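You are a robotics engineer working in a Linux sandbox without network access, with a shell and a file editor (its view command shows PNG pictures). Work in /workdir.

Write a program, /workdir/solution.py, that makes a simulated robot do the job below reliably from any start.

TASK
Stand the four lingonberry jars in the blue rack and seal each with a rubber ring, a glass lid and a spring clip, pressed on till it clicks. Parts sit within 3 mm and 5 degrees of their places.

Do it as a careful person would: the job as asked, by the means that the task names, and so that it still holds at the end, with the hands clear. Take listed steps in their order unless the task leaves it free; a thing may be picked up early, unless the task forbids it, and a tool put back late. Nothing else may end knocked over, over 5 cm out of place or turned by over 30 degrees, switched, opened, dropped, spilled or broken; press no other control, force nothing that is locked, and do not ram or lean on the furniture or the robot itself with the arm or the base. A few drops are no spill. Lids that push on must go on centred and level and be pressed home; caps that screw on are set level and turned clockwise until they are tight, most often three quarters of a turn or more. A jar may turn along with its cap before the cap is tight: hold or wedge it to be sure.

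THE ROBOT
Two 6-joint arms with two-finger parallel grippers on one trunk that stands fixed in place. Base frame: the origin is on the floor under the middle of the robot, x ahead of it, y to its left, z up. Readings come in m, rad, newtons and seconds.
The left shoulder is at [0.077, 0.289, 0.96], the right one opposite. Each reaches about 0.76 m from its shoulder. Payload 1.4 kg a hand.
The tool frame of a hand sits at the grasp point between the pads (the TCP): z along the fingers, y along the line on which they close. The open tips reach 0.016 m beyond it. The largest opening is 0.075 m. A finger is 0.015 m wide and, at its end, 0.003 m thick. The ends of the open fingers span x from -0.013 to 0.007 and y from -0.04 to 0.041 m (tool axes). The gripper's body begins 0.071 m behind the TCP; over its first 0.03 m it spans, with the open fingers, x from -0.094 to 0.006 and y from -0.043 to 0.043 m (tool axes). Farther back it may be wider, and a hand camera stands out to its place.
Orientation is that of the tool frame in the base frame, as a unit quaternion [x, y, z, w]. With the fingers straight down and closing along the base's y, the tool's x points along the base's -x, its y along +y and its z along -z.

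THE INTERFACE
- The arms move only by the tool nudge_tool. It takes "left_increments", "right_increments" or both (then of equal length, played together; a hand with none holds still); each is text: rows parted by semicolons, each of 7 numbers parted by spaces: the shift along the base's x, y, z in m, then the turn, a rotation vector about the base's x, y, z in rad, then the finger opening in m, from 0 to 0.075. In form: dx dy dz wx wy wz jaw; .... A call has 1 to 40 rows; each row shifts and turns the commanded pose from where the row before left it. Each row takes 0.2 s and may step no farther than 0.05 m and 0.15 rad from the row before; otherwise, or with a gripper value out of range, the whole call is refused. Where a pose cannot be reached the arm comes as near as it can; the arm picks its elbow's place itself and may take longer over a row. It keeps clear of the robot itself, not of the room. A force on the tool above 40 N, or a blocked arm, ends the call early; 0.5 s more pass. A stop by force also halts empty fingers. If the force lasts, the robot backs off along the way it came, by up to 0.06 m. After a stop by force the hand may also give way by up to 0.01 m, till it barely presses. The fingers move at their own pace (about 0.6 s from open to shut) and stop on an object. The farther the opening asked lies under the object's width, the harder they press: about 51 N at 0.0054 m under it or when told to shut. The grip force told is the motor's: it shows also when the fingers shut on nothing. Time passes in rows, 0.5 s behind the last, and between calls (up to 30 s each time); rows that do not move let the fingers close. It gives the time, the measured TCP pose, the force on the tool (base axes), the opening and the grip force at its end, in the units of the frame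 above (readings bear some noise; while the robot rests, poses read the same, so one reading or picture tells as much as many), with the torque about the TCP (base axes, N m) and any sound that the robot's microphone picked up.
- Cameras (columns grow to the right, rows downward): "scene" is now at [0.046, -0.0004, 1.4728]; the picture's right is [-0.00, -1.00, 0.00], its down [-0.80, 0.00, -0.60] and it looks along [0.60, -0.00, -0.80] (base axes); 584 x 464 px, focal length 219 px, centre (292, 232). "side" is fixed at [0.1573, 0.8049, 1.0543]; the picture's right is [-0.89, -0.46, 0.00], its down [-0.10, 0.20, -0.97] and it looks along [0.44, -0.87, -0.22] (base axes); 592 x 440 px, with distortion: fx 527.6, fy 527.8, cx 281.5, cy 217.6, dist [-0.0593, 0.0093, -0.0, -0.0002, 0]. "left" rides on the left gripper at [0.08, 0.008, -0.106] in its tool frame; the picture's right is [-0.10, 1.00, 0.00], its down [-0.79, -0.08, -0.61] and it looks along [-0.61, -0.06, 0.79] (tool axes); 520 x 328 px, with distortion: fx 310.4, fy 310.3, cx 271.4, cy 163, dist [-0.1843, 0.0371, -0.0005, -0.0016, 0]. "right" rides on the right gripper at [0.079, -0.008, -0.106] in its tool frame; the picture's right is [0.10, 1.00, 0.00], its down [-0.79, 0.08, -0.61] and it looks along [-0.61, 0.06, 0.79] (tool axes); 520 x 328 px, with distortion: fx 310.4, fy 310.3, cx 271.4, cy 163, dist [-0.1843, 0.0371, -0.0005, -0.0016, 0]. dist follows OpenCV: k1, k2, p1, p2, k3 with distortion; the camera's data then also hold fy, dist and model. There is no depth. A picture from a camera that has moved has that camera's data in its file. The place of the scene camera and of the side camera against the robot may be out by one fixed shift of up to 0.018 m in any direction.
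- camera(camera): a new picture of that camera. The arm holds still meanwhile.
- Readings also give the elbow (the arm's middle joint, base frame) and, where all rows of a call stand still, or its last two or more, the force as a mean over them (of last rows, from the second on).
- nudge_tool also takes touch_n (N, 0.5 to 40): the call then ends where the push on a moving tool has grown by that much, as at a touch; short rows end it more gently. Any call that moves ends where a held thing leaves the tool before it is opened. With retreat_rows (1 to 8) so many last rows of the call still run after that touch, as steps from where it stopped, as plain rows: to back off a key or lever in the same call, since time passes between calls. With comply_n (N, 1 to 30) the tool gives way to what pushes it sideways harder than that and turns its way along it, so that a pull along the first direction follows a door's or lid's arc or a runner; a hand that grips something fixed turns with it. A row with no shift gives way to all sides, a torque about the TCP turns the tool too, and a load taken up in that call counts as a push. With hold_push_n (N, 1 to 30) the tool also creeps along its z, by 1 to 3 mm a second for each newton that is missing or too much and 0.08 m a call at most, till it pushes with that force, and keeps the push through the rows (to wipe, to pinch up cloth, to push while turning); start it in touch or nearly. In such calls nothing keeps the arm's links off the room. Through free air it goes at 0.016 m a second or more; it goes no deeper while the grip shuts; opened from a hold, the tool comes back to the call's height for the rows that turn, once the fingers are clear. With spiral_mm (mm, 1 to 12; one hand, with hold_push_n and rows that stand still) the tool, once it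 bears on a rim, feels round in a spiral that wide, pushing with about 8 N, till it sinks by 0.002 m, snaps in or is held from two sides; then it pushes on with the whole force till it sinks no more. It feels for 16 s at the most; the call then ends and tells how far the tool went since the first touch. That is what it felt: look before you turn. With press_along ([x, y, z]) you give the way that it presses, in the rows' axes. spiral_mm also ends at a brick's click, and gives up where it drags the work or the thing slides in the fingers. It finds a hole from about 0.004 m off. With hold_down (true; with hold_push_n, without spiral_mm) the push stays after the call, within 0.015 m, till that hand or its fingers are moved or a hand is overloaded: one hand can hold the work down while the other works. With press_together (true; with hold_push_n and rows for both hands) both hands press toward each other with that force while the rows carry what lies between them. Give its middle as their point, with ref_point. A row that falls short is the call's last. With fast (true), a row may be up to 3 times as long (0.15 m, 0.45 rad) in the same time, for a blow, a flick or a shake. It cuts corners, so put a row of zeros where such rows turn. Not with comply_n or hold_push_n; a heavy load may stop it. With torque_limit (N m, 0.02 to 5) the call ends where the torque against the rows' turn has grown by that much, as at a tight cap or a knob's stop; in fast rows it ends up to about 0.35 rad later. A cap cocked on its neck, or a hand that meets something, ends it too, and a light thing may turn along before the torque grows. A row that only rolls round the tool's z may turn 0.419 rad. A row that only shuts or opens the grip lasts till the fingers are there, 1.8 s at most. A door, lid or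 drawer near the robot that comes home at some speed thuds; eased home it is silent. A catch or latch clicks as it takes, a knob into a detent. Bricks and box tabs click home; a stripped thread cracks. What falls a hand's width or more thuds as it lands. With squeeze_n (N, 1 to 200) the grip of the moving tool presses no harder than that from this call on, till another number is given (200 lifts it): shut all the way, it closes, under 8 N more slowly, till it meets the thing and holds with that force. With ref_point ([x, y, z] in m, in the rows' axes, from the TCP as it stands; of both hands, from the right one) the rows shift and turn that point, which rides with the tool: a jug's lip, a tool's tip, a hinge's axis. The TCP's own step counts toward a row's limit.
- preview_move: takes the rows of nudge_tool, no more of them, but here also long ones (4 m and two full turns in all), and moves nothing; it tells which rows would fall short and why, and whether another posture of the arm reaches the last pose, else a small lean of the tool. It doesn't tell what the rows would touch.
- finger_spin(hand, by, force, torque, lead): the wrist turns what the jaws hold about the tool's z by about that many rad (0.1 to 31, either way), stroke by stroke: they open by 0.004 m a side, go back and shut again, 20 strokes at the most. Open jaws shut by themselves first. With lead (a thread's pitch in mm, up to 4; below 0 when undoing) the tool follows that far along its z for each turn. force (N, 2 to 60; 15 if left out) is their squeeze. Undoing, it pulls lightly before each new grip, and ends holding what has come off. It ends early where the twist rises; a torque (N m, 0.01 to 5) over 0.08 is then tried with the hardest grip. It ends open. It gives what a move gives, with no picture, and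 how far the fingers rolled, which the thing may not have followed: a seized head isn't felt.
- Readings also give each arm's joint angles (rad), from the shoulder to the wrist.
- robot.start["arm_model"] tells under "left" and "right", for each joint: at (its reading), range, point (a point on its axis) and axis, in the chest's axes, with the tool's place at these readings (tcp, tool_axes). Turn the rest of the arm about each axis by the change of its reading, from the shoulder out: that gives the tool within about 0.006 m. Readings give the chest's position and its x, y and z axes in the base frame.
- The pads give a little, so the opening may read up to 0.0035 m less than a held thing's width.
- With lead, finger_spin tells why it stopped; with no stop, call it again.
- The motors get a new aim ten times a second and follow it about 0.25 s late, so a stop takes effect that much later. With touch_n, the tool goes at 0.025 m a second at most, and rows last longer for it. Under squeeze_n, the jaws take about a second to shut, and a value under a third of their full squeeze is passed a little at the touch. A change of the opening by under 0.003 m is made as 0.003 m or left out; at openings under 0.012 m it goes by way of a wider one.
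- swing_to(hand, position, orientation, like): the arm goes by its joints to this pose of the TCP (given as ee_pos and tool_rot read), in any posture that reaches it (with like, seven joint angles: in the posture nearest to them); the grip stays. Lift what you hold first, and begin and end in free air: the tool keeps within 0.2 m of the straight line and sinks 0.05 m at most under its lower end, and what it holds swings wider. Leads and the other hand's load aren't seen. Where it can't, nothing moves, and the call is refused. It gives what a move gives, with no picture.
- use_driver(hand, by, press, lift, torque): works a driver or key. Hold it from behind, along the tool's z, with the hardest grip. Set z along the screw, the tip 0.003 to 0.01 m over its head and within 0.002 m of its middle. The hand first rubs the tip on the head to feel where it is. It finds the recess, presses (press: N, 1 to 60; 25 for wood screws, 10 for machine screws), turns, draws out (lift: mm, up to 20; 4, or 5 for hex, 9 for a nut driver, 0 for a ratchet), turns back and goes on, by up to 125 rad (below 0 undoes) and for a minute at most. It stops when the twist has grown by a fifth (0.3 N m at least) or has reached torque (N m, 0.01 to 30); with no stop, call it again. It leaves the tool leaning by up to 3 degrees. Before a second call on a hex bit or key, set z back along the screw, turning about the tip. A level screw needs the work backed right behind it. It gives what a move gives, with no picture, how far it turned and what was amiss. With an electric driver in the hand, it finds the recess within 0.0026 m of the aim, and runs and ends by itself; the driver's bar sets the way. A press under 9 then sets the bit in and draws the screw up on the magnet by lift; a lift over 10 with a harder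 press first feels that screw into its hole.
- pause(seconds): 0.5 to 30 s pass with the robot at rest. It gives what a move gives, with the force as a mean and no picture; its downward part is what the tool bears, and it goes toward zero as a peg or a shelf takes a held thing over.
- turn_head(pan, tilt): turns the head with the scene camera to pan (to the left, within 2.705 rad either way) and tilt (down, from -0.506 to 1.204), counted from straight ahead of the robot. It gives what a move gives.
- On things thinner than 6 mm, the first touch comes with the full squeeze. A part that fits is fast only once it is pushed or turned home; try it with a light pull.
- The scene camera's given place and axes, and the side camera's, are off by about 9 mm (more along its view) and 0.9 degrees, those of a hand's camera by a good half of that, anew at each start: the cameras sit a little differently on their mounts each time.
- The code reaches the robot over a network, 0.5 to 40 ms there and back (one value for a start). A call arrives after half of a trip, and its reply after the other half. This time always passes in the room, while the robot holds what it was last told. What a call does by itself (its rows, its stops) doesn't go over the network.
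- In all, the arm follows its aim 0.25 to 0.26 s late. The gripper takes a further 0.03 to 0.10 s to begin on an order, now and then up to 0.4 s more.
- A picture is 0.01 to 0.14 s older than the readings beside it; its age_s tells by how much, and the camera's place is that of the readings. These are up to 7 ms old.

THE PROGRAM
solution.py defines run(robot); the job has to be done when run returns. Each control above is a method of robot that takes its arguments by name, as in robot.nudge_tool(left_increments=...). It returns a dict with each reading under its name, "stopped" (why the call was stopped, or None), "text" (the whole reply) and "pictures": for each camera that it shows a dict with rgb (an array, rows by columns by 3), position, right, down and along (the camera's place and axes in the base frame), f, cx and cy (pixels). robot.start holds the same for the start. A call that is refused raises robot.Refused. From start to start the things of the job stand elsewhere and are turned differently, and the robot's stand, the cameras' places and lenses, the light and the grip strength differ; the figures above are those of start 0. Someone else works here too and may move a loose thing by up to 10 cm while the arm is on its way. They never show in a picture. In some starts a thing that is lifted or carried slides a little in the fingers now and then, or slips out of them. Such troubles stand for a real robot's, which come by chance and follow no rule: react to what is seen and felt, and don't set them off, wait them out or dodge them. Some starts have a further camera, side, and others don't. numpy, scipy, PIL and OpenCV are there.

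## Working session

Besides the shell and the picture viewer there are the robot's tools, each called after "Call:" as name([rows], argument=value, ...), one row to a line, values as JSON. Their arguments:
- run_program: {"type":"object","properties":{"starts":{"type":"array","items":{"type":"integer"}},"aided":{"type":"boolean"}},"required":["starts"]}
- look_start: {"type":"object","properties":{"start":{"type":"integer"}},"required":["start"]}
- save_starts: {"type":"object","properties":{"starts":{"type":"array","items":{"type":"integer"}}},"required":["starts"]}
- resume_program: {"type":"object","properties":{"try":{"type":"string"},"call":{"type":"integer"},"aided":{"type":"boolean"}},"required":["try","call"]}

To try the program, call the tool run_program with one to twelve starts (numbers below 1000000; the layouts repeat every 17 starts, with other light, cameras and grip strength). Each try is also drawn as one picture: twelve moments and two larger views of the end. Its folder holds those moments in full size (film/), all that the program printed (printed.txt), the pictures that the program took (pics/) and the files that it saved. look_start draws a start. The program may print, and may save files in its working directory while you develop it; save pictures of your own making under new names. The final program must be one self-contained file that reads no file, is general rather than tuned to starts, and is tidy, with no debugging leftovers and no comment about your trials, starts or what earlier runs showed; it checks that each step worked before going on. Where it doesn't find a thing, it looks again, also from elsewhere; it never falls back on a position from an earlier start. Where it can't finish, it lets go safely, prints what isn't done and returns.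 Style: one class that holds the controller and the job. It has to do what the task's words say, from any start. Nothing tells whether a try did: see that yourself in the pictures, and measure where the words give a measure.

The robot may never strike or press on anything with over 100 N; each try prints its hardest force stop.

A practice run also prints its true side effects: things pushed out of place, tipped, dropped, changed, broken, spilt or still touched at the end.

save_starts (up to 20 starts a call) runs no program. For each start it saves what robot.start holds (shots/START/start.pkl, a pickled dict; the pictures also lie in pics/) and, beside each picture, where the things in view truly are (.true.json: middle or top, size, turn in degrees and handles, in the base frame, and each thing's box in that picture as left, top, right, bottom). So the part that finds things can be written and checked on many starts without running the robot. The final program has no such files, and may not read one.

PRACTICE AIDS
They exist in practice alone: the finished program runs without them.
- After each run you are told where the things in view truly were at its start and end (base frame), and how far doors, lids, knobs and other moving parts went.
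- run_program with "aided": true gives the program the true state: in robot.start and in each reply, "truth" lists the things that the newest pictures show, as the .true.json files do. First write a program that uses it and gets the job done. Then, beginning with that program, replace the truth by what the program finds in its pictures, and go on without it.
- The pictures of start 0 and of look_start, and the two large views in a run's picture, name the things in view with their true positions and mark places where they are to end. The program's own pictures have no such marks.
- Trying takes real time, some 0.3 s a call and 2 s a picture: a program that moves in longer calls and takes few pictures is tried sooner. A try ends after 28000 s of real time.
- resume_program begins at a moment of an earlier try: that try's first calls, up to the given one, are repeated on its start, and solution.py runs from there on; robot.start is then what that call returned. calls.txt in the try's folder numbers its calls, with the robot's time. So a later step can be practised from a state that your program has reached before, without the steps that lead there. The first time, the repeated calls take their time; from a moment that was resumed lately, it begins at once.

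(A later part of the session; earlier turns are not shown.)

Call:
resume_program(try="048_start24", call=467, aided=true)

```text
start 24: the program ran to its end; ended at 1024 s after 158 calls; force stops 0; side effects: preserve clip0 is still touched; preserve lid2 is still touched; picture: runs/049_start24/film.png
truly, at the start (base frame, m): preserving rack middle [0.443, 0.04, 0.759], turned 80.0 degrees; lingonberry jar middle [0.671, 0.453, 0.768], turned -88.0 degrees; rubber ring middle [0.56, 0.23, 0.767], turned -90.0 degrees; glass lid middle [0.582, 0.334, 0.756], turned -78.0 degrees; lingonberry jar middle [0.655, -0.254, 0.776], turned 142.0 degrees; rubber ring middle [0.56, -0.15, 0.767], turned -90.0 degrees; glass lid middle [0.552, -0.207, 0.756], turned 55.0 degrees; lingonberry jar middle [0.39, 0.43, 0.786], turned -90.0 degrees; rubber ring middle [0.39, 0.23, 0.767], turned -90.0 degrees; glass lid middle [0.48, 0.477, 0.756], turned 147.0 degrees; lingonberry jar middle [0.348, -0.379, 0.786], turned -6.0 degrees; rubber ring middle [0.39, -0.15, 0.767], turned -90.0 degrees; glass lid middle [0.475, -0.35, 0.756], turned -90.0 degrees; spring clip middle [0.482, 0.23, 0.772], turned -90.0 degrees; spring clip middle [0.577, -0.358, 0.772], turned -63.0 degrees; spring clip middle [0.456, 0.34, 0.772], turned 169.0 degrees
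truly, at the end (base frame, m): preserving rack middle [0.443, 0.04, 0.759], turned 80.0 degrees; lingonberry jar middle [0.404, 0.097, 0.784], turned -95.0 degrees; rubber ring middle [0.502, 0.079, 0.813], turned -115.0 degrees; glass lid middle [0.404, 0.097, 0.821], turned -111.0 degrees; lingonberry jar middle [0.502, 0.079, 0.784], turned -177.0 degrees; rubber ring middle [0.404, 0.097, 0.813], turned -19.0 degrees; glass lid middle [0.387, -0.002, 0.821], turned 12.0 degrees; lingonberry jar middle [0.386, -0.001, 0.784], turned -152.0 degrees; rubber ring middle [0.386, -0.001, 0.813], turned -118.0 degrees; glass lid middle [0.503, 0.078, 0.821], turned 74.0 degrees; lingonberry jar middle [0.484, -0.017, 0.784], turned 43.0 degrees; rubber ring middle [0.484, -0.018, 0.813], turned -73.0 degrees; glass lid middle [0.484, -0.016, 0.821], turned -49.0 degrees; spring clip middle [0.508, 0.082, 0.826], turned -67.0 degrees; spring clip middle [0.577, -0.359, 0.772], turned -63.0 degrees; spring clip middle [0.381, -0.005, 0.826], turned 122.0 degrees
start F [3.3, -1.6, 6.1] pos (0.0 0.0 0.0) cmd-meas (6.6 -4.5 -3.2) dq [-0.001  0.024 -0.028 -0.009 -0.01  -0.007] None 
6 F [2.8, -1.2, 8.3] pos (0.1 1.3 -1.4) cmd-meas (-9.0 2.4 -14.8) dq [-0.     0.043 -0.022  0.043 -0.013 -0.003] None 
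10 F [4.9, -2.2, 11.3] pos (-0.4 0.8 -1.7) cmd-meas (-17.6 8.0 -29.4) dq [-0.004  0.06   0.008  0.036 -0.017 -0.003] None 
14 F [-1.9, 0.7, 14.5] pos (-1.2 -0.0 -2.3) cmd-meas (-26.0 12.0 -42.0) dq [-0.004  0.089  0.008  0.057 -0.02  -0.005] None 
18 F [1.6, 0.3, 17.4] pos (-1.7 -0.0 -2.8) cmd-meas (-35.7 15.3 -54.4) dq [-0.003  0.109  0.028  0.057 -0.024  0.001] None 
22 F [0.7, 0.5, 23.0] pos (-2.7 0.7 -4.4) cmd-meas (-44.2 18.4 -65.2) dq [ 0.001  0.127  0.045  0.056 -0.02   0.002] None heard: snap
26 F [-1.5, 1.0, 24.9] pos (-3.5 1.5 -6.3) cmd-meas (-52.3 22.1 -75.8) dq [ 0.001  0.148  0.059  0.056 -0.021  0.001] None heard: snap
30 F [2.1, -1.0, 30.0] pos (-4.4 2.4 -10.4) cmd-meas (-59.5 25.5 -84.0) dq [-0.001  0.17   0.063  0.063 -0.028 -0.   ] None heard: snap
34 F [-2.5, 0.6, 1.5] pos (1.3 0.2 -2.4) cmd-meas (0.0 0.0 0.0) dq [0. 0. 0. 0. 0. 0.] stopped in row 3 (left hand): the arm was blocked (hand on something outside); the commanded pose is now the measured one heard: snap
relaxed F [-4.8, 2.5, -1.6] pos (1.3 1.0 -1.6) cmd-meas (3.8 -2.3 4.4) dq [ 0.001  0.002 -0.021  0.006 -0.001 -0.001] None heard: snap
hold [-2.0, 1.2, 25.8] (2.4 0.4 -3.6) ["left joints allow a turn about the tool's z of: [2.094, -2.094]", 'stops so far: 2']
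hold [-6.2, 3.0, 30.6] (2.2 0.5 -6.3) ["left joints allow a turn about the tool's z of: [2.094, -2.094]", 'stops so far: 2']
hold [-7.9, 3.3, 30.4] (1.9 0.6 -8.5) ["left joints allow a turn about the tool's z of: [2.094, -2.094]", 'stops so far: 2']
```

```bash
cd /workdir && ls && cat build.sh && cat harness.py && wc -l src/*.py && cat src/d_zput.py
```

```text
__pycache__
an1.py
an2.py
an3.py
build.sh
cal0.pkl
cal0.py
cal1.py
cal2.pkl
cal2.py
ck
col.pkl
dev.py
dev2.py
dev3.py
ds.py
ed.py
fing0.py
harness.py
inhand.pkl
job.py
kin0.py
kin1.py
last.sh
lay.py
lg.sh
lq.sh
lying.pkl
m1.py
mont.py
old
pics
plt.py
runs
rx.py
shots
solution.py
src
start0
sv.py
t0.py
t1.py
t10.py
t11.py
t12.py
t13.py
t14.py
t15.py
t16.py
t17.py
t18.py
t19.py
t2.py
t20.py
t21.py
t22.py
t23.py
t24.py
t25.py
t26.py
t27.py
t28.py
t29.py
t3.py
t30.py
t31.py
t32.py
t33.py
t34.py
t35.py
t36.py
t37.py
t38.py
t39.py
t4.py
t40.py
t41.py
t42.py
t43.py
t44.py
t45.py
t46.py
t47.py
t48.py
t49.py
t5.py
t50.py
t51.py
t52.py
t53.py
t54.py
t55.py
t56.py
t6.py
t7.py
t8.py
t9.py
up.py
v
vis0.py
wrap.py
#!/bin/bash
cd /workdir; cat src/a_base.py src/b_vis.py src/c_arm.py $(ls src/d_*.py 2>/dev/null) > job.py; python3 -m py_compile job.py
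import os; os.environ['OMP_NUM_THREADS']=os.environ['OPENBLAS_NUM_THREADS']='1'
import sys; sys.path.insert(0,'/workdir')
from wrap import *
def run(robot): develop(robot,limit=26)
   554 src/a_base.py
   285 src/b_vis.py
   363 src/c_arm.py
   152 src/d_find.py
   115 src/d_plan.py
   176 src/d_take.py
   128 src/d_zput.py
   136 src/d_zzjob.py
  1909 total

    # ------------------------------------------------------------ putting a part in its place

    def sight_seat(self, arm, view, well):
        """Where the load's seat is as seen in this picture, or None."""
        kind = arm.load.thing.kind
        if kind != "jar":
            jar = self.sight_jar(arm, view, well)
            return jar and jar.position + UP * (PARTS[kind].seat - PARTS["jar"].seat)
        rack = self.sight_rack(arm, view)
        if rack:
            self.move_rack(rack.position, rack.frame)
        return rack and rack.position + rack.frame @ well.place + UP * (PARTS["jar"].seat - PLATE)

    def find_seat(self, arm, well):
        """Looks at a well from near the pose that puts the load there. Gives the seat and the yaw for that pose."""
        kind = arm.load.thing.kind
        for _ in range(3):
            self.make_way(arm)
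            seat = self.seat(well, kind)
            cost, yaw = self.put_cost(arm, seat, self.obstacles(*well.stack))
            if cost > AWKWARD:
                raise RuntimeError(f"the {kind} can't be brought to its place as it lies in the hand")
            position, frame = self.put_pose(arm, seat, yaw)
            if kind == "jar":
                rims = [self.seat(each, kind) + circle(8, RIM_OUTER, 0.01) for each in self.wells + [well] if not each.stack]
                lean = min(angle_between(-UP, frame[:, 2]), 10 * DEG)
                view = self.look_near(arm, position + UP * 0.03, hand_frame(yaw, lean), np.vstack(rims))
            else:
                view = self.look_near(arm, position, frame, flat(seat) + cylinder(0.029, 0.77, 0.82))
            self.see_load(arm, view)
            seat = self.sight_seat(arm, view, well)
            if seat is not None:
                return seat, yaw
            self.find_rack_again()
        raise RuntimeError(f"the place for the {kind} can't be seen")

    def lower(self, arm, seat, yaw):
        """Brings the load down from over its seat. Tells whether it got there. A ring is held just over the jar's
        neck, where the inner finger would land."""
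        kind = arm.load.thing.kind
        position, frame = self.put_pose(arm, seat, yaw)
        if kind == "ring":
            over_neck = NECK_TOP - PARTS[kind].seat + max(seat[2] - tips_height(position, frame), 0)
            self.steady(arm, position + UP * (over_neck + 0.002), frame, 0.0007)
            return True
        self.steady(arm, position + UP * (PARTS[kind].hover - 0.008), frame)
        self.check(arm, self.glide(arm, position - UP * (0.01 if kind == "jar" else 0.005), step=0.004, fade=FADE[-2:]))
        return self.pose(arm)[0][2] - position[2] < PARTS[kind].caught

    def put(self, arm, well):
        """Sets the load on its seat and lets go. Where it is caught on the way down, it is lifted and tried a little
        to one side."""
        thing, part = arm.load.thing, PARTS[arm.load.thing.kind]
        self.heard = ""
        seat, yaw = self.find_seat(arm, well)
        position, frame = self.put_pose(arm, seat, yaw)
        self.check(arm, self.travel(arm, *self.raised(arm, (position, frame), position[2] + part.hover + 0.015)))
        for aside in (0 * X, 0 * X, X, -X, Y, -Y):
            position, frame = self.put_pose(arm, seat, yaw)
            self.steady(arm, position + UP * part.hover, frame, 0.002)
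            view = self.picture(arm)
            self.see_load(arm, view)
            seen = self.sight_seat(arm, view, well)
            if seen is not None and apart(seen, seat) < 0.007:
                seat = seen
            if self.lower(arm, seat + turn(UP * yaw) @ aside * 0.6 * min(part.caught, 0.007), yaw):
                break
            self.check(arm, self.slide(arm, UP * (position[2] + part.hover - arm.aim[0][2])))
        else:
            raise RuntimeError(f"the {thing.kind} doesn't go down onto its seat")
        if thing.kind == "clip":
            self.press(arm)
        thing.position, thing.frame = seat, levelled(self.pose(arm)[1] @ arm.load.frame)
        self.let_go(arm, part.approach)
        thing.clicked = "snap" in self.heard

    def press(self, arm):
        """Pushes straight down, harder and harder, until the clip clicks."""
        for force in range(6, 46, 4):
            q = self.joints(arm)
            goal, shake = q + arm.bias - force * pad_moves(arm.side, q)[:, 2] / STIFFNESS, dither(arm.side, q)
            if "snap" in self.heard or not self.send(arm, [goal + shake, goal - shake, goal]):
                break
        self.send(arm, [self.joints(arm) + arm.bias])
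        arm.aim = self.pose(arm)

    def let_go(self, arm, opening):
        """Opens the hand and draws it back."""
        arm.load = None
        self.grip(arm, opening)
        arm.aim = self.pose(arm)
        back = unit(UP - arm.aim[1][:, 2])
        self.slide(arm, self.raised(arm, (arm.aim[0] + back * 0.03, arm.aim[1]), 0)[0] - arm.aim[0], 0.012)
        arm.jaw = OPEN

    def put_back(self, arm):
        """Sets the load down where it came from: level if the arm can do that, or else as the hand stood when it took it."""
        self.make_way(arm)
        thing = arm.load.thing
        place = flat(middle_of(thing)) + UP * (TABLE if is_lying(thing) else thing.position[2])
        cost, yaw = self.put_cost(arm, place, self.obstacles(thing, *self.beneath(thing)))
        position, frame = self.put_pose(arm, place, yaw) if cost < AWKWARD else arm.load.grasp
        lowest = ((arm.load.position + BODY[thing.kind] @ arm.load.frame.T) @ frame[2]).min()
        position = flat(position) + UP * (place[2] - lowest)
        self.check(arm, self.travel(arm, *self.raised(arm, (position, frame), position[2] + 0.04)))
        self.steady(arm, position + UP * 0.025, frame, 0.003)
        self.glide(arm, position - UP * 0.006, step=0.004, fade=FADE[-2:])
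        thing.position, thing.frame = position + frame @ arm.load.position, frame @ arm.load.frame
        self.let_go(arm, PARTS[thing.kind].approach)

    def centre(self, well, thing):
        """A ring or lid that has come down on the jar's neck drops round it when it is pinched together with the flange.
        The fingers go down clear of both. Gives the arm that did it."""
        place, low = self.seat(well, "ring"), flat(thing.frame[:, 2])
        arm, position, frame = self.pinch_pose(self.arms, place, -0.007, unit(low), self.obstacles(thing, *well.stack))
        self.make_way(arm)
        self.reach_over(arm, position, frame, OPEN, 0.042)
        view = self.picture(arm)
        found = locate(view, thing.kind, seated_poses(thing.kind, self.seat(well, thing.kind)), 0.02)
        jar = self.sight_jar(arm, self.masked(arm, view, [found]) if thing.kind == "lid" else view, well)
        middle = jar.position if jar else found.position
        position = position + flat(middle - place)
        self.reach_in(arm, position + flat(found.position - middle) / 2)
        self.glide(arm, position, fade=FADE[-2:])
        self.grip(arm, 0, 10)
        self.let_go(arm, OPEN)
        return arm
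```

```bash
cd /workdir && cat src/d_zzjob.py
```

```text
    # ------------------------------------------------------------ the job

    def examine(self, arm, view, well, thing):
        """Finds how a part lies on its well, and gives "seated", "crooked" or "missing"."""
        kind, seat = thing.kind, self.seat(well, thing.kind)
        if kind == "jar":
            jar = self.sight_jar(arm, view, well)
            return "seated" if jar and has_colour(view, jar) else "missing"
        view = self.toward(arm, view, seat)
        found = locate(view, kind, seated_poses(kind, seat), 0.02)
        if found.score < PARTS[kind].shown or not has_colour(view, found):
            return "missing"
        self.update(thing, found)
        tilt = tilt_of(found.frame)
        if kind == "lid":
            lid = at_rest([view], changed(found, frame=np.eye(3)), [seat[2]])
            jar = self.sight_jar(arm, self.masked(arm, view, [lid]), well)
            off = flat(lid.position - jar.position) if jar else np.zeros(3)
            thing.frame = found.frame if tilt > 13 * DEG else tilt_to(unit(UP + off))
            return "seated" if tilt < 13 * DEG and np.linalg.norm(off) < 0.0035 else "crooked"
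        return "seated" if (thing.clicked if kind == "clip" else tilt < 5 * DEG) else "crooked"

    def inspect(self, arm, well, thing):
        """Checks a part that has come down on a well, and centres a crooked ring or lid. If it then sits right, it counts
        as fitted."""
        for pinches in range(5):
            state = "missing"
            if self.on_rack(arm.aim[0]):
                view = self.look_near(arm, arm.aim[0] + 0.03 * arm.aim[1][:, 2], arm.aim[1], points_of(thing))
                state = self.examine(arm, view, well, thing)
            if state == "missing":
                self.find_rack_again()
                view = self.look_at(arm, self.seat(well, "ring"), 0.23, 0, -10 * DEG, 0.9)
                state = self.examine(arm, view, well, thing) if view else state
            if state != "crooked" or thing.kind == "clip" or pinches == 4:
                break
            arm = self.centre(well, thing)
        if state == "seated":
            thing.well, thing.position = well, self.seat(well, thing.kind)
            well.stack.append(thing)
        if state == "missing":
            thing.position, thing.frame = self.seat(well, thing.kind), np.eye(3)
            self.lose(thing)

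    def recover(self, arm):
        """Frees the hand after a move that went wrong. A part that has slipped out is looked for under the hand."""
        if self.holds(arm) and self.attempt(self.put_back, arm):
            return
        load, place = arm.load, flat(self.pose(arm)[0])
        self.let_go(arm, PARTS[load.thing.kind].approach if load else arm.jaw)
        if load and apart(place, load.grasp[0]) > 0.04:
            load.thing.position, load.thing.frame = place + UP * BOARD, np.eye(3)
            if not self.on_rack(place):
                self.look_for(arm, load.thing)

    def attempt(self, step, *arguments):
        """Runs a step, and tells whether it went through."""
        try:
            step(*arguments)
            return True
        except (RuntimeError, self.robot.Refused) as trouble:
            self.report(trouble)
            return False

    def fit_one(self, move):
        """Brings one part to its well. Where a well keeps refusing its part, what is already on it is checked again."""
        arm, thing, well = move.arm, move.thing, move.well
        taken = self.attempt(self.take, move)
        if not (taken and self.attempt(self.put, arm, well)):
            well.failures += taken and self.holds(arm)
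            self.attempt(self.recover, arm)
        if taken and self.on_rack(thing.position):
            self.attempt(self.inspect, arm, well, thing)
        elif well.failures >= 2 and well.stack:
            below = well.stack.pop()
            below.well, well.failures = None, 0
            self.attempt(self.inspect, arm, well, below)

    def report(self, text):
        print(text)

    def prepare(self):
        """Finds the rack, calibrates both arms on it, and looks over the table."""
        for arm in self.arms:
            self.park(arm)
        self.spot_rack()
        for arm in self.arms:
            self.learn_arm(arm)
            self.expect(self.rack.position + Y * 0.33 * arm.side, 0.2)
        self.search(PARTS, 12)

    def fit_all(self, level, kind):
        """Gives each well that is ready for it a part of this kind."""
        self.stage, searches = kind, 2
        for _ in range(16):
            wells = [well for well in self.wells if len(well.stack) == level]
            if not wells:
                return
            self.search([kind], 4 * (len(wells) == len(self.wells)))
            move = self.next_move(kind, wells)
            if move:
                self.fit_one(move)
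            elif searches:
                searches -= 1
                for thing in self.loose(kind):
                    thing.missed = True
                    self.look_for(min(self.arms, key=lambda arm: apart(thing.position, shoulder(arm.side))), thing)
                self.expect(self.rack.position, 0.5)
                self.search([kind], 16)
            else:
                return

    def work(self):
        """Fits all jars, then all rings, lids and clips. A second round makes up for what the first one had to leave."""
        self.prepare()
        for level, kind in 2 * list(enumerate(PARTS)):
            self.fit_all(level, kind)

    def finish(self):
        """Leaves the hands empty and clear, and tells what isn't done."""
        for arm in self.arms:
            if arm.load:
                self.attempt(self.recover, arm)
            self.attempt(self.park, arm)
        for number, well in enumerate(self.wells, 1):
            lacking = list(PARTS)[len(well.stack):]
            self.report(f"Well {number}: " + (f"not done, it lacks {', '.join(lacking)}" if lacking else "jar sealed"))


def run(robot):
    preserver = Preserver(robot)
    try:
        preserver.attempt(preserver.work)
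    finally:
        preserver.finish()
```

```bash
cd /workdir && cat src/c_arm.py
```

```text
# ---------------------------------------------------------------- the controller and the job

class Preserver:
    def __init__(self, robot):
        self.robot = robot
        self.reading = robot.start
        self.heard = ""
        self.stage = None
        self.rack = None
        self.rack_sightings = []
        self.things = []
        self.pegs = []
        self.unseen = np.zeros(SPOTS.shape[:2])
        self.surveys = 0
        self.wells = [Record(place=place, stack=[], failures=0) for place in well_places()]
        self.arms = [self.make_arm("left", 1), self.make_arm("right", -1)]

    def make_arm(self, name, side):
        arm = Record(name=name, side=side, flaws=np.zeros(15), bias=np.zeros(6), jaw=OPEN, load=None, parked=False)
        position, frame = arm.command = arm.aim = self.measured(arm)
        view = arm.blank = make_view(self.robot.start["pictures"][name])
        arm.mount = (view.origin - position) @ frame, frame.T @ view.axes
        return arm

    # ------------------------------------------------------------ moving

    def measured(self, arm):
        return np.array(self.reading[arm.name + "_ee_pos"]), from_quaternion(self.reading[arm.name + "_tool_rot"])

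    def joints(self, arm):
        return inverse(arm.side, *self.measured(arm))[0]

    def pose(self, arm):
        """Where the tool truly is, as far as the arm's flaws are known."""
        return true_pose(arm.side, self.joints(arm), arm.flaws)

    def opening(self, arm):
        return self.reading[arm.name + "_gripper_width"]

    def motor_angles(self, arm, position, frame):
        q = inverse(arm.side, position - arm.flaws[12:], frame)[0]
        return q - joint_errors(arm.side, q, arm.flaws)

    def slack(self, arm, position, frame):
        """How far, in about rad, a pose lies within the arm's reach; below zero it lies outside."""
        q, stretch = inverse(arm.side, position - arm.flaws[12:], frame)
        q = q - joint_errors(arm.side, q, arm.flaws)
        to_stretch = min(q[2], np.pi) - FOREARM_BEND - 0.3 if stretch > 0 else -1
        return min(np.min(q - JOINT_LOW) - 0.04, np.min(JOINT_HIGH - q) - 0.04, to_stretch)

    def send(self, arm, targets, jaws=None, **options):
        """Plays one row for each set of motor angles. Tells whether all of them ran."""
        rows, arm.parked = [], False
        position, frame = arm.command
        for q, jaw in zip(targets, jaws or [arm.jaw] * len(targets)):
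            new_position, new_frame = forward(arm.side, q)
            step = np.r_[new_position - position, turn_between(frame, new_frame)]
            parts = int(max(np.linalg.norm(step[:3]) / 0.049, np.linalg.norm(step[3:]) / 0.148)) + 1
            rows += [" ".join(f"{value:.6f}" for value in (*step / parts, jaw))] * parts
            position, frame, arm.jaw = new_position, new_frame, jaw
        for first in range(0, len(rows), 40):
            self.reading = self.robot.nudge_tool(**{arm.name + "_increments": ";".join(rows[first:first + 40])}, **options)
            self.heard += "".join(line for line in self.reading["text"].splitlines() if line.startswith("heard"))
            if self.reading["stopped"] or "out of reach" in self.reading["text"]:
                arm.command, arm.aim = self.measured(arm), self.pose(arm)
                return False
        arm.command = position, frame
        return True

    def grip(self, arm, jaw, force=200):
        return self.send(arm, [inverse(arm.side, *arm.command)[0]], [jaw], squeeze_n=force)

    def line(self, arm, position, frame, step):
        """Motor angles along the straight line from the present aim to a new one."""
        start, start_frame = arm.aim
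        rotation = turn_between(start_frame, frame)
        count = int(max(np.linalg.norm(position - start) / step, np.linalg.norm(rotation) / 0.08)) + 1
        arm.aim = position, frame
        return [self.motor_angles(arm, start + (position - start) * share, turn(rotation * share) @ start_frame)
                for share in np.arange(1, count + 1) / count]

    def glide(self, arm, position, frame=None, step=0.005, fade=FADE):
        """A precise straight move. A small dither keeps the joints from sticking, and fades out at the end."""
        path = self.line(arm, position, arm.aim[1] if frame is None else frame, step)
        shake, sizes = dither(arm.side, path[-1]), (1.15,) * len(path) + fade + (0,)
        path += path[-1:] * (len(sizes) - len(path))
        return self.send(arm, [q + arm.bias + shake * size * (-1) ** i for i, (q, size) in enumerate(zip(path, sizes))])

    def pushed(self, arm, path):
        """The path from the present reading, with each moving joint led by its dead band."""
        lead = np.abs(dither(arm.side, path[0])) * np.clip((path[-1] - path[0]) / 0.002, -1, 1)
        return [q + arm.bias + 0.8 * lead for q in path[1:]]

    def slide(self, arm, shift, step=0.015):
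        """A smooth straight move without dither."""
        start = self.motor_angles(arm, *arm.aim)
        return self.send(arm, self.pushed(arm, [start] + self.line(arm, arm.aim[0] + shift, arm.aim[1], step)))

    def slide_to(self, arm, position, frame):
        """A quick straight move."""
        return self.send(arm, [q + arm.bias for q in self.line(arm, position, frame, 0.025)])

    def sweep(self, arm, poses):
        """Motor angles through these poses, even in the joints and short enough for one row each."""
        corners = [self.motor_angles(arm, *pose) for pose in poses]
        path = []
        for first, second in zip(corners, corners[1:]):
            (start, start_frame), (end, end_frame) = forward(arm.side, first), forward(arm.side, second)
            count = int(max(np.linalg.norm(end - start) / 0.035, np.linalg.norm(turn_between(start_frame, end_frame)) / 0.13,
                            np.abs(second - first).max() / 0.13)) + 1
            path += [first + (second - first) * i / count for i in range(1, count + 1)]
        return path

    def raised(self, arm, pose, height):
        """The pose lifted to at least this height, and drawn toward the arm's own circle as far as needed."""
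        position, frame = pose
        position = flat(position) + UP * max(position[2], height)
        outward = unit(flat(position - shoulder(arm.side)))
        inward = outward * np.sign(apart(position, shoulder(arm.side)) - 0.3)
        for back in np.arange(0, 0.15, 0.01):
            if self.slack(arm, position - inward * back, frame) > 0:
                return position - inward * back, frame
        return pose

    def travel(self, arm, position, frame):
        """A quick move through free air, as low as the things on the table allow."""
        start, goal = arm.aim, (position, frame)
        obstacles = self.obstacles()
        wanted = min([0.025] + [self.room(arm, *pose, obstacles) - 0.002 for pose in (start, goal)])
        options = []
        for height in np.arange(min(start[0][2], position[2]), 1.01, 0.015).tolist() + [1.01]:
            corners = [start, self.raised(arm, start, height), self.raised(arm, goal, height), goal]
            path = self.sweep(arm, corners)
            poses = [true_pose(arm.side, q, arm.flaws) for q in path]
            room = min(self.room(arm, *pose, obstacles)
                       - min(0.025, wanted + 0.5 * min(apart(pose[0], start[0]), apart(pose[0], position)))
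                       for pose in poses)
            options.append((room, path))
            if room >= 0:
                break
        arm.aim = goal
        path = max(options, key=lambda option: option[0])[1]
        return self.send(arm, [q + arm.bias for q in path])

    def park(self, arm):
        position = np.array([0.27, 0.46 * arm.side, 0.99])
        arm.parked = arm.parked or self.travel(arm, position, hand_frame(bearing(arm.side, position), 0))

    def make_way(self, arm):
        """Parks the other arm."""
        self.park(self.arms[arm.side > 0])

    def holds(self, arm):
        if arm.load is None:
            return False
        narrowest, widest = PARTS[arm.load.thing.kind].widths
        return narrowest < self.opening(arm) < widest

    def check(self, arm, done=True):
        """Gives up the present move if the load is gone or the arm was stopped."""
        if arm.load and not self.holds(arm):
            raise RuntimeError(f"the {arm.load.thing.kind} is not in the hand")
        if not done:
            raise RuntimeError(f"the arm was stopped: {self.reading['stopped'] or 'out of reach'}")

    def steady(self, arm, position, frame, tolerance=0.001):
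        """Glides to a pose in free air until the readings agree with it. What is left between them is made up for in
        later moves."""
        for _ in range(3):
            self.check(arm, self.glide(arm, position, frame, 0.008))
            lag = self.motor_angles(arm, position, frame) - self.joints(arm)
            arm.bias = np.clip(arm.bias + 0.8 * lag, -0.04, 0.04)
            if np.linalg.norm((self.pose(arm)[0] - position) * (1, 1, 0.6)) < tolerance:
                break

    def rise(self, arm, height):
        """Lifts the hand straight up, drawing it in where the arm would not reach."""
        self.check(arm, self.slide(arm, UP * 0.02, 0.012))
        position = self.raised(arm, arm.aim, arm.aim[0][2] + height - 0.02)[0]
        self.check(arm, self.slide(arm, position - arm.aim[0], 0.02))

    # ------------------------------------------------------------ room for the hand

    def obstacles(self, *without):
        """Upright cylinders (x, y, radius, top) that the hand has to keep clear of, save these things and their pegs."""
        found = [(*shoulder(arm.side)[:2], 0.065, 1.05) for arm in self.arms]
        if self.rack and all(apart(thing.position, self.rack.position) > PLATE_RADIUS for thing in without):
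            found.append((*self.rack.position[:2], PLATE_RADIUS, PLATE + 0.034))
        found += [(*peg[:2], 0.024, ON_PUCK + 0.005) for peg in self.pegs
                  if not any(is_on_peg(thing) and apart(thing.position, peg) < 0.03 for thing in without)]
        without += tuple(arm.load.thing for arm in self.arms if arm.load)
        for thing in self.things:
            if not any(thing is other for other in without):
                points = points_of(thing)
                middle = points.mean(0)
                found.append((*middle[:2], np.linalg.norm((points - middle)[:, :2], axis=1).max(), points[:, 2].max()))
        return np.array(found)

    def room(self, arm, position, frame, obstacles, opening=None):
        """The least gap to the obstacles, the boards and the robot's base plate: of the hand as it is, with its load,
        or of the bare hand at a given opening."""
        points = [HAND] + finger_points(arm.jaw if opening is None else opening)
        if arm.load and opening is None:
            points.append(arm.load.position + BODY[arm.load.thing.kind] @ arm.load.frame.T)
        points = position + np.vstack(points) @ frame.T
        beside = np.linalg.norm(points[:, None, :2] - obstacles[:, :2], axis=2) - obstacles[:, 2]
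        gaps = np.maximum(beside, points[:, 2:] - obstacles[:, 3])
        return min(gaps.min(), np.maximum(points[:, 0] - BASE_FRONT, points[:, 2] - BASE_TOP).min(),
                   points[:len(HAND), 2].min() - BOARD)

    # ------------------------------------------------------------ looking

    def picture(self, arm):
        """A picture of the hand's camera, placed in the room by the arm's true pose."""
        view = make_view(self.robot.camera(camera=arm.name)["pictures"][arm.name])
        view.joints, view.opening = self.joints(arm), self.opening(arm)
        return self.placed(arm, view)

    def placed(self, arm, view):
        position, frame = view.tool = true_pose(arm.side, view.joints, arm.flaws)
        view.origin, view.axes = position + frame @ arm.mount[0], frame @ arm.mount[1]
        view.hidden = np.zeros_like(view.hidden)
        for points in finger_points(view.opening) + [PALM]:
            paint(view.hidden, view, position + points @ frame.T)
        view.hidden = cv2.dilate(view.hidden, np.ones((9, 9), np.uint8))
        return view

    def masked(self, arm, view, things=()):
        """The picture without the robot's base plate, the hand's load and these things."""
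        rows, columns = view.hidden.shape
        grid = np.dstack(np.meshgrid(np.arange(4, columns, 8), np.arange(4, rows, 8)))
        plate = on_level(view, grid, min(BASE_TOP - 0.03, view.origin[2]))[..., 0] < BASE_FRONT
        hidden = cv2.resize(plate.astype(np.uint8), (columns, rows), interpolation=cv2.INTER_NEAREST)
        for thing in things:
            paint(hidden, view, points_of(thing))
        for piece in PIECES[arm.load.thing.kind] if arm.load else ():
            paint(hidden, view, view.tool[0] + (arm.load.position + piece @ arm.load.frame.T) @ view.tool[1].T)
        return changed(view, hidden=view.hidden | cv2.dilate(hidden, np.ones((5, 5), np.uint8)))

    def toward(self, arm, view, place):
        """The picture without the load and the things that stand between the camera and a place."""
        return self.masked(arm, view, [thing for thing in self.things if apart(thing.position, place) > 0.045
                                       and apart(thing.position, view.origin) < apart(place, view.origin)
                                       and not (arm.load and thing is arm.load.thing)])

    def look_near(self, arm, position, frame, points):
        """Takes a picture of some points from near a pose and turned like it, so that the arm's errors are the same."""
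        obstacles, options = self.obstacles(), []
        for shift in product((0, 0.04), (0, -0.04, 0.04, -0.075, 0.075), (-0.065, -0.1, -0.135), (0, 0.035)):
            look = self.raised(arm, (position + frame @ shift[:3] + UP * shift[3], frame), 0)
            if self.slack(arm, *look) > 0:
                view = self.placed(arm, changed(arm.blank, joints=self.motor_angles(arm, *look), opening=arm.jaw))
                view = self.toward(arm, view, points.mean(0))
                options.append((8 * np.linalg.norm(look[0] - position) - 2.5 * in_sight(view, project(view, points)).mean()
                                - 100 * min(self.room(arm, *look, obstacles), 0.022), look))
        if not options:
            raise RuntimeError("there is no place to look from")
        look = min(options, key=lambda option: option[0])[1]
        self.check(arm, self.travel(arm, *look))
        self.steady(arm, *look, np.inf)
        return self.picture(arm)

    def vantage(self, arm, target, distance, yaw, lean):
        """The pose from which the target shows above the fingertips in the hand's picture."""
        frame = hand_frame(bearing(arm.side, target) + yaw, lean)
        origin, axes = arm.mount
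        return target - frame @ (origin + distance * unit(axes[:, 2] - 0.22 * axes[:, 1])), frame

    def look_at(self, arm, target, distance, yaw=0.0, lean=0.0, lowest=0.86):
        """Takes a picture of a place, from as near to the wished yaw and lean as the arm can get."""
        self.make_way(arm)
        options = []
        obstacles = self.obstacles()
        for more_yaw in np.arange(-90, 91, 15) * DEG:
            for more_lean in np.arange(-30, 41, 5) * DEG:
                for farther in (0, 0.03, 0.06, 0.1):
                    position, frame = self.vantage(arm, target, distance + farther, yaw + more_yaw, lean + more_lean)
                    cost = abs(more_yaw) + 2 * abs(more_lean) + 8 * farther
                    if position[2] >= lowest and self.slack(arm, position, frame) > 0:
                        options.append((cost, position, frame))
        for _, position, frame in sorted(options, key=lambda option: option[0]):
            eye = position + frame @ arm.mount[0]
            edge = eye[0] + (target[0] - 0.05 - eye[0]) * max(eye[2] - BASE_TOP, 0) / (eye[2] - target[2])
            if edge > BASE_FRONT and self.room(arm, position, frame, obstacles) > 0.03:
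                self.travel(arm, position, frame)
                self.grip(arm, arm.jaw)
                return self.picture(arm)
        return None

    # ------------------------------------------------------------ calibration

    def find_fingers(self, arm, views):
        """Finds how the camera truly sits on the hand, from where the open fingers show."""
        view = changed(views[0], rgb=np.max([view.rgb for view in views], 0), origin=arm.mount[0], axes=arm.mount[1],
                       hidden=np.zeros_like(views[0].hidden))
        found = align([view], finger_outline(OPEN), np.zeros(3), np.eye(3), [0.008] * 6, (40, 30, 20, 14, 8, 5, 3, 2, 2))
        if found.fit > 0.6:
            arm.mount = (view.origin - found.position) @ found.frame, found.frame.T @ view.axes
        return found.fit > 0.6

    def calibrate(self):
        """Fits both arms' flaws, and the rack's place, to all sightings of the rack."""
        def rack_pose(x):
            return np.array([x[30], x[31], PLATE]), turn(UP * x[32])

        def residual(x):
            rack, rack_frame = rack_pose(x)
            errors = []
            for arm, q, offset, relative in self.rack_sightings:
                position, frame = true_pose(arm.side, q, x[:15] if arm.side > 0 else x[15:30])
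                camera = frame @ arm.mount[1]
                seen = turn(UP * round(turn_between(camera @ relative, rack_frame)[2] / (np.pi / 2)) * np.pi / 2)
                seen = seen @ camera @ relative
                errors += [(position + frame @ arm.mount[0] + camera @ offset - rack) / MM,
                           np.cross(rack_frame.T, seen.T).sum(0) / 2 / 0.004]
            return np.concatenate(errors)

        spread = np.r_[np.tile([0.03] * 6 + [0.05] * 6 + [0.005] * 3, 2), 1, 1, 1]
        x = np.r_[self.arms[0].flaws, self.arms[1].flaws, self.rack.position[:2], turn_between(np.eye(3), self.rack.frame)[2]]
        for scale in (30, 5, 1, 1):
            x = solve(residual, x, spread, scale, 1)
        self.rack.position, self.rack.frame = rack_pose(x)
        for arm, flaws in zip(self.arms, (x[:15], x[15:30])):
            aim = self.motor_angles(arm, *arm.aim)
            arm.flaws = flaws
            arm.aim = true_pose(arm.side, aim, flaws)

    def learn_arm(self, arm):
        """Looks at the rack from several postures to learn how far the arm truly lies from its readings."""
        fingers_found, views, count = False, [], 0
        postures = [(0, 0, 0.33), (45, -10, 0.3), (-45, 10, 0.3), (0, 25, 0.33), (0, -15, 0.3), (20, 10, 0.36), (-20, 0, 0.36),
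                    (30, -15, 0.4), (-30, 15, 0.4), (60, 10, 0.33), (-60, -10, 0.33)]
        for yaw, lean, distance in postures:
            view = self.look_at(arm, self.rack.position, distance, yaw * DEG, lean * DEG, 0.88 if count else 0.92)
            if view is None:
                continue
            views.append(view)
            if len(views) <= 3 or not fingers_found:
                fingers_found = self.find_fingers(arm, views)
            found = find_rack(self.placed(arm, view), self.rack.position)
            if found:
                if not self.rack_sightings:
                    self.rack.frame = turn(UP * turn_between(np.eye(3), found.frame)[2])
                self.rack_sightings.append((arm, view.joints, (found.position - view.origin) @ view.axes,
                                            view.axes.T @ found.frame))
                self.calibrate()
                count += 1
            if count >= 4 and fingers_found:
                return
        if count < 2 or not fingers_found:
            raise RuntimeError(f"the {arm.name} hand's camera doesn't show the rack and the fingers well enough")

    def spot_rack(self):
        """Finds the rack's rough place with the head's camera."""
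        for pan, tilt in ((0, 1.05), (0.3, 1.2), (-0.3, 1.2), (0, 0.85)):
            self.reading = self.robot.turn_head(pan=pan, tilt=tilt)
            middle = blue_disc(make_view(self.robot.camera(camera="scene")["pictures"]["scene"]), X * 0.4, 0.45)
            if middle is not None:
                self.rack = Record(position=middle, frame=np.eye(3))
                return
        raise RuntimeError("the rack can't be seen")
```

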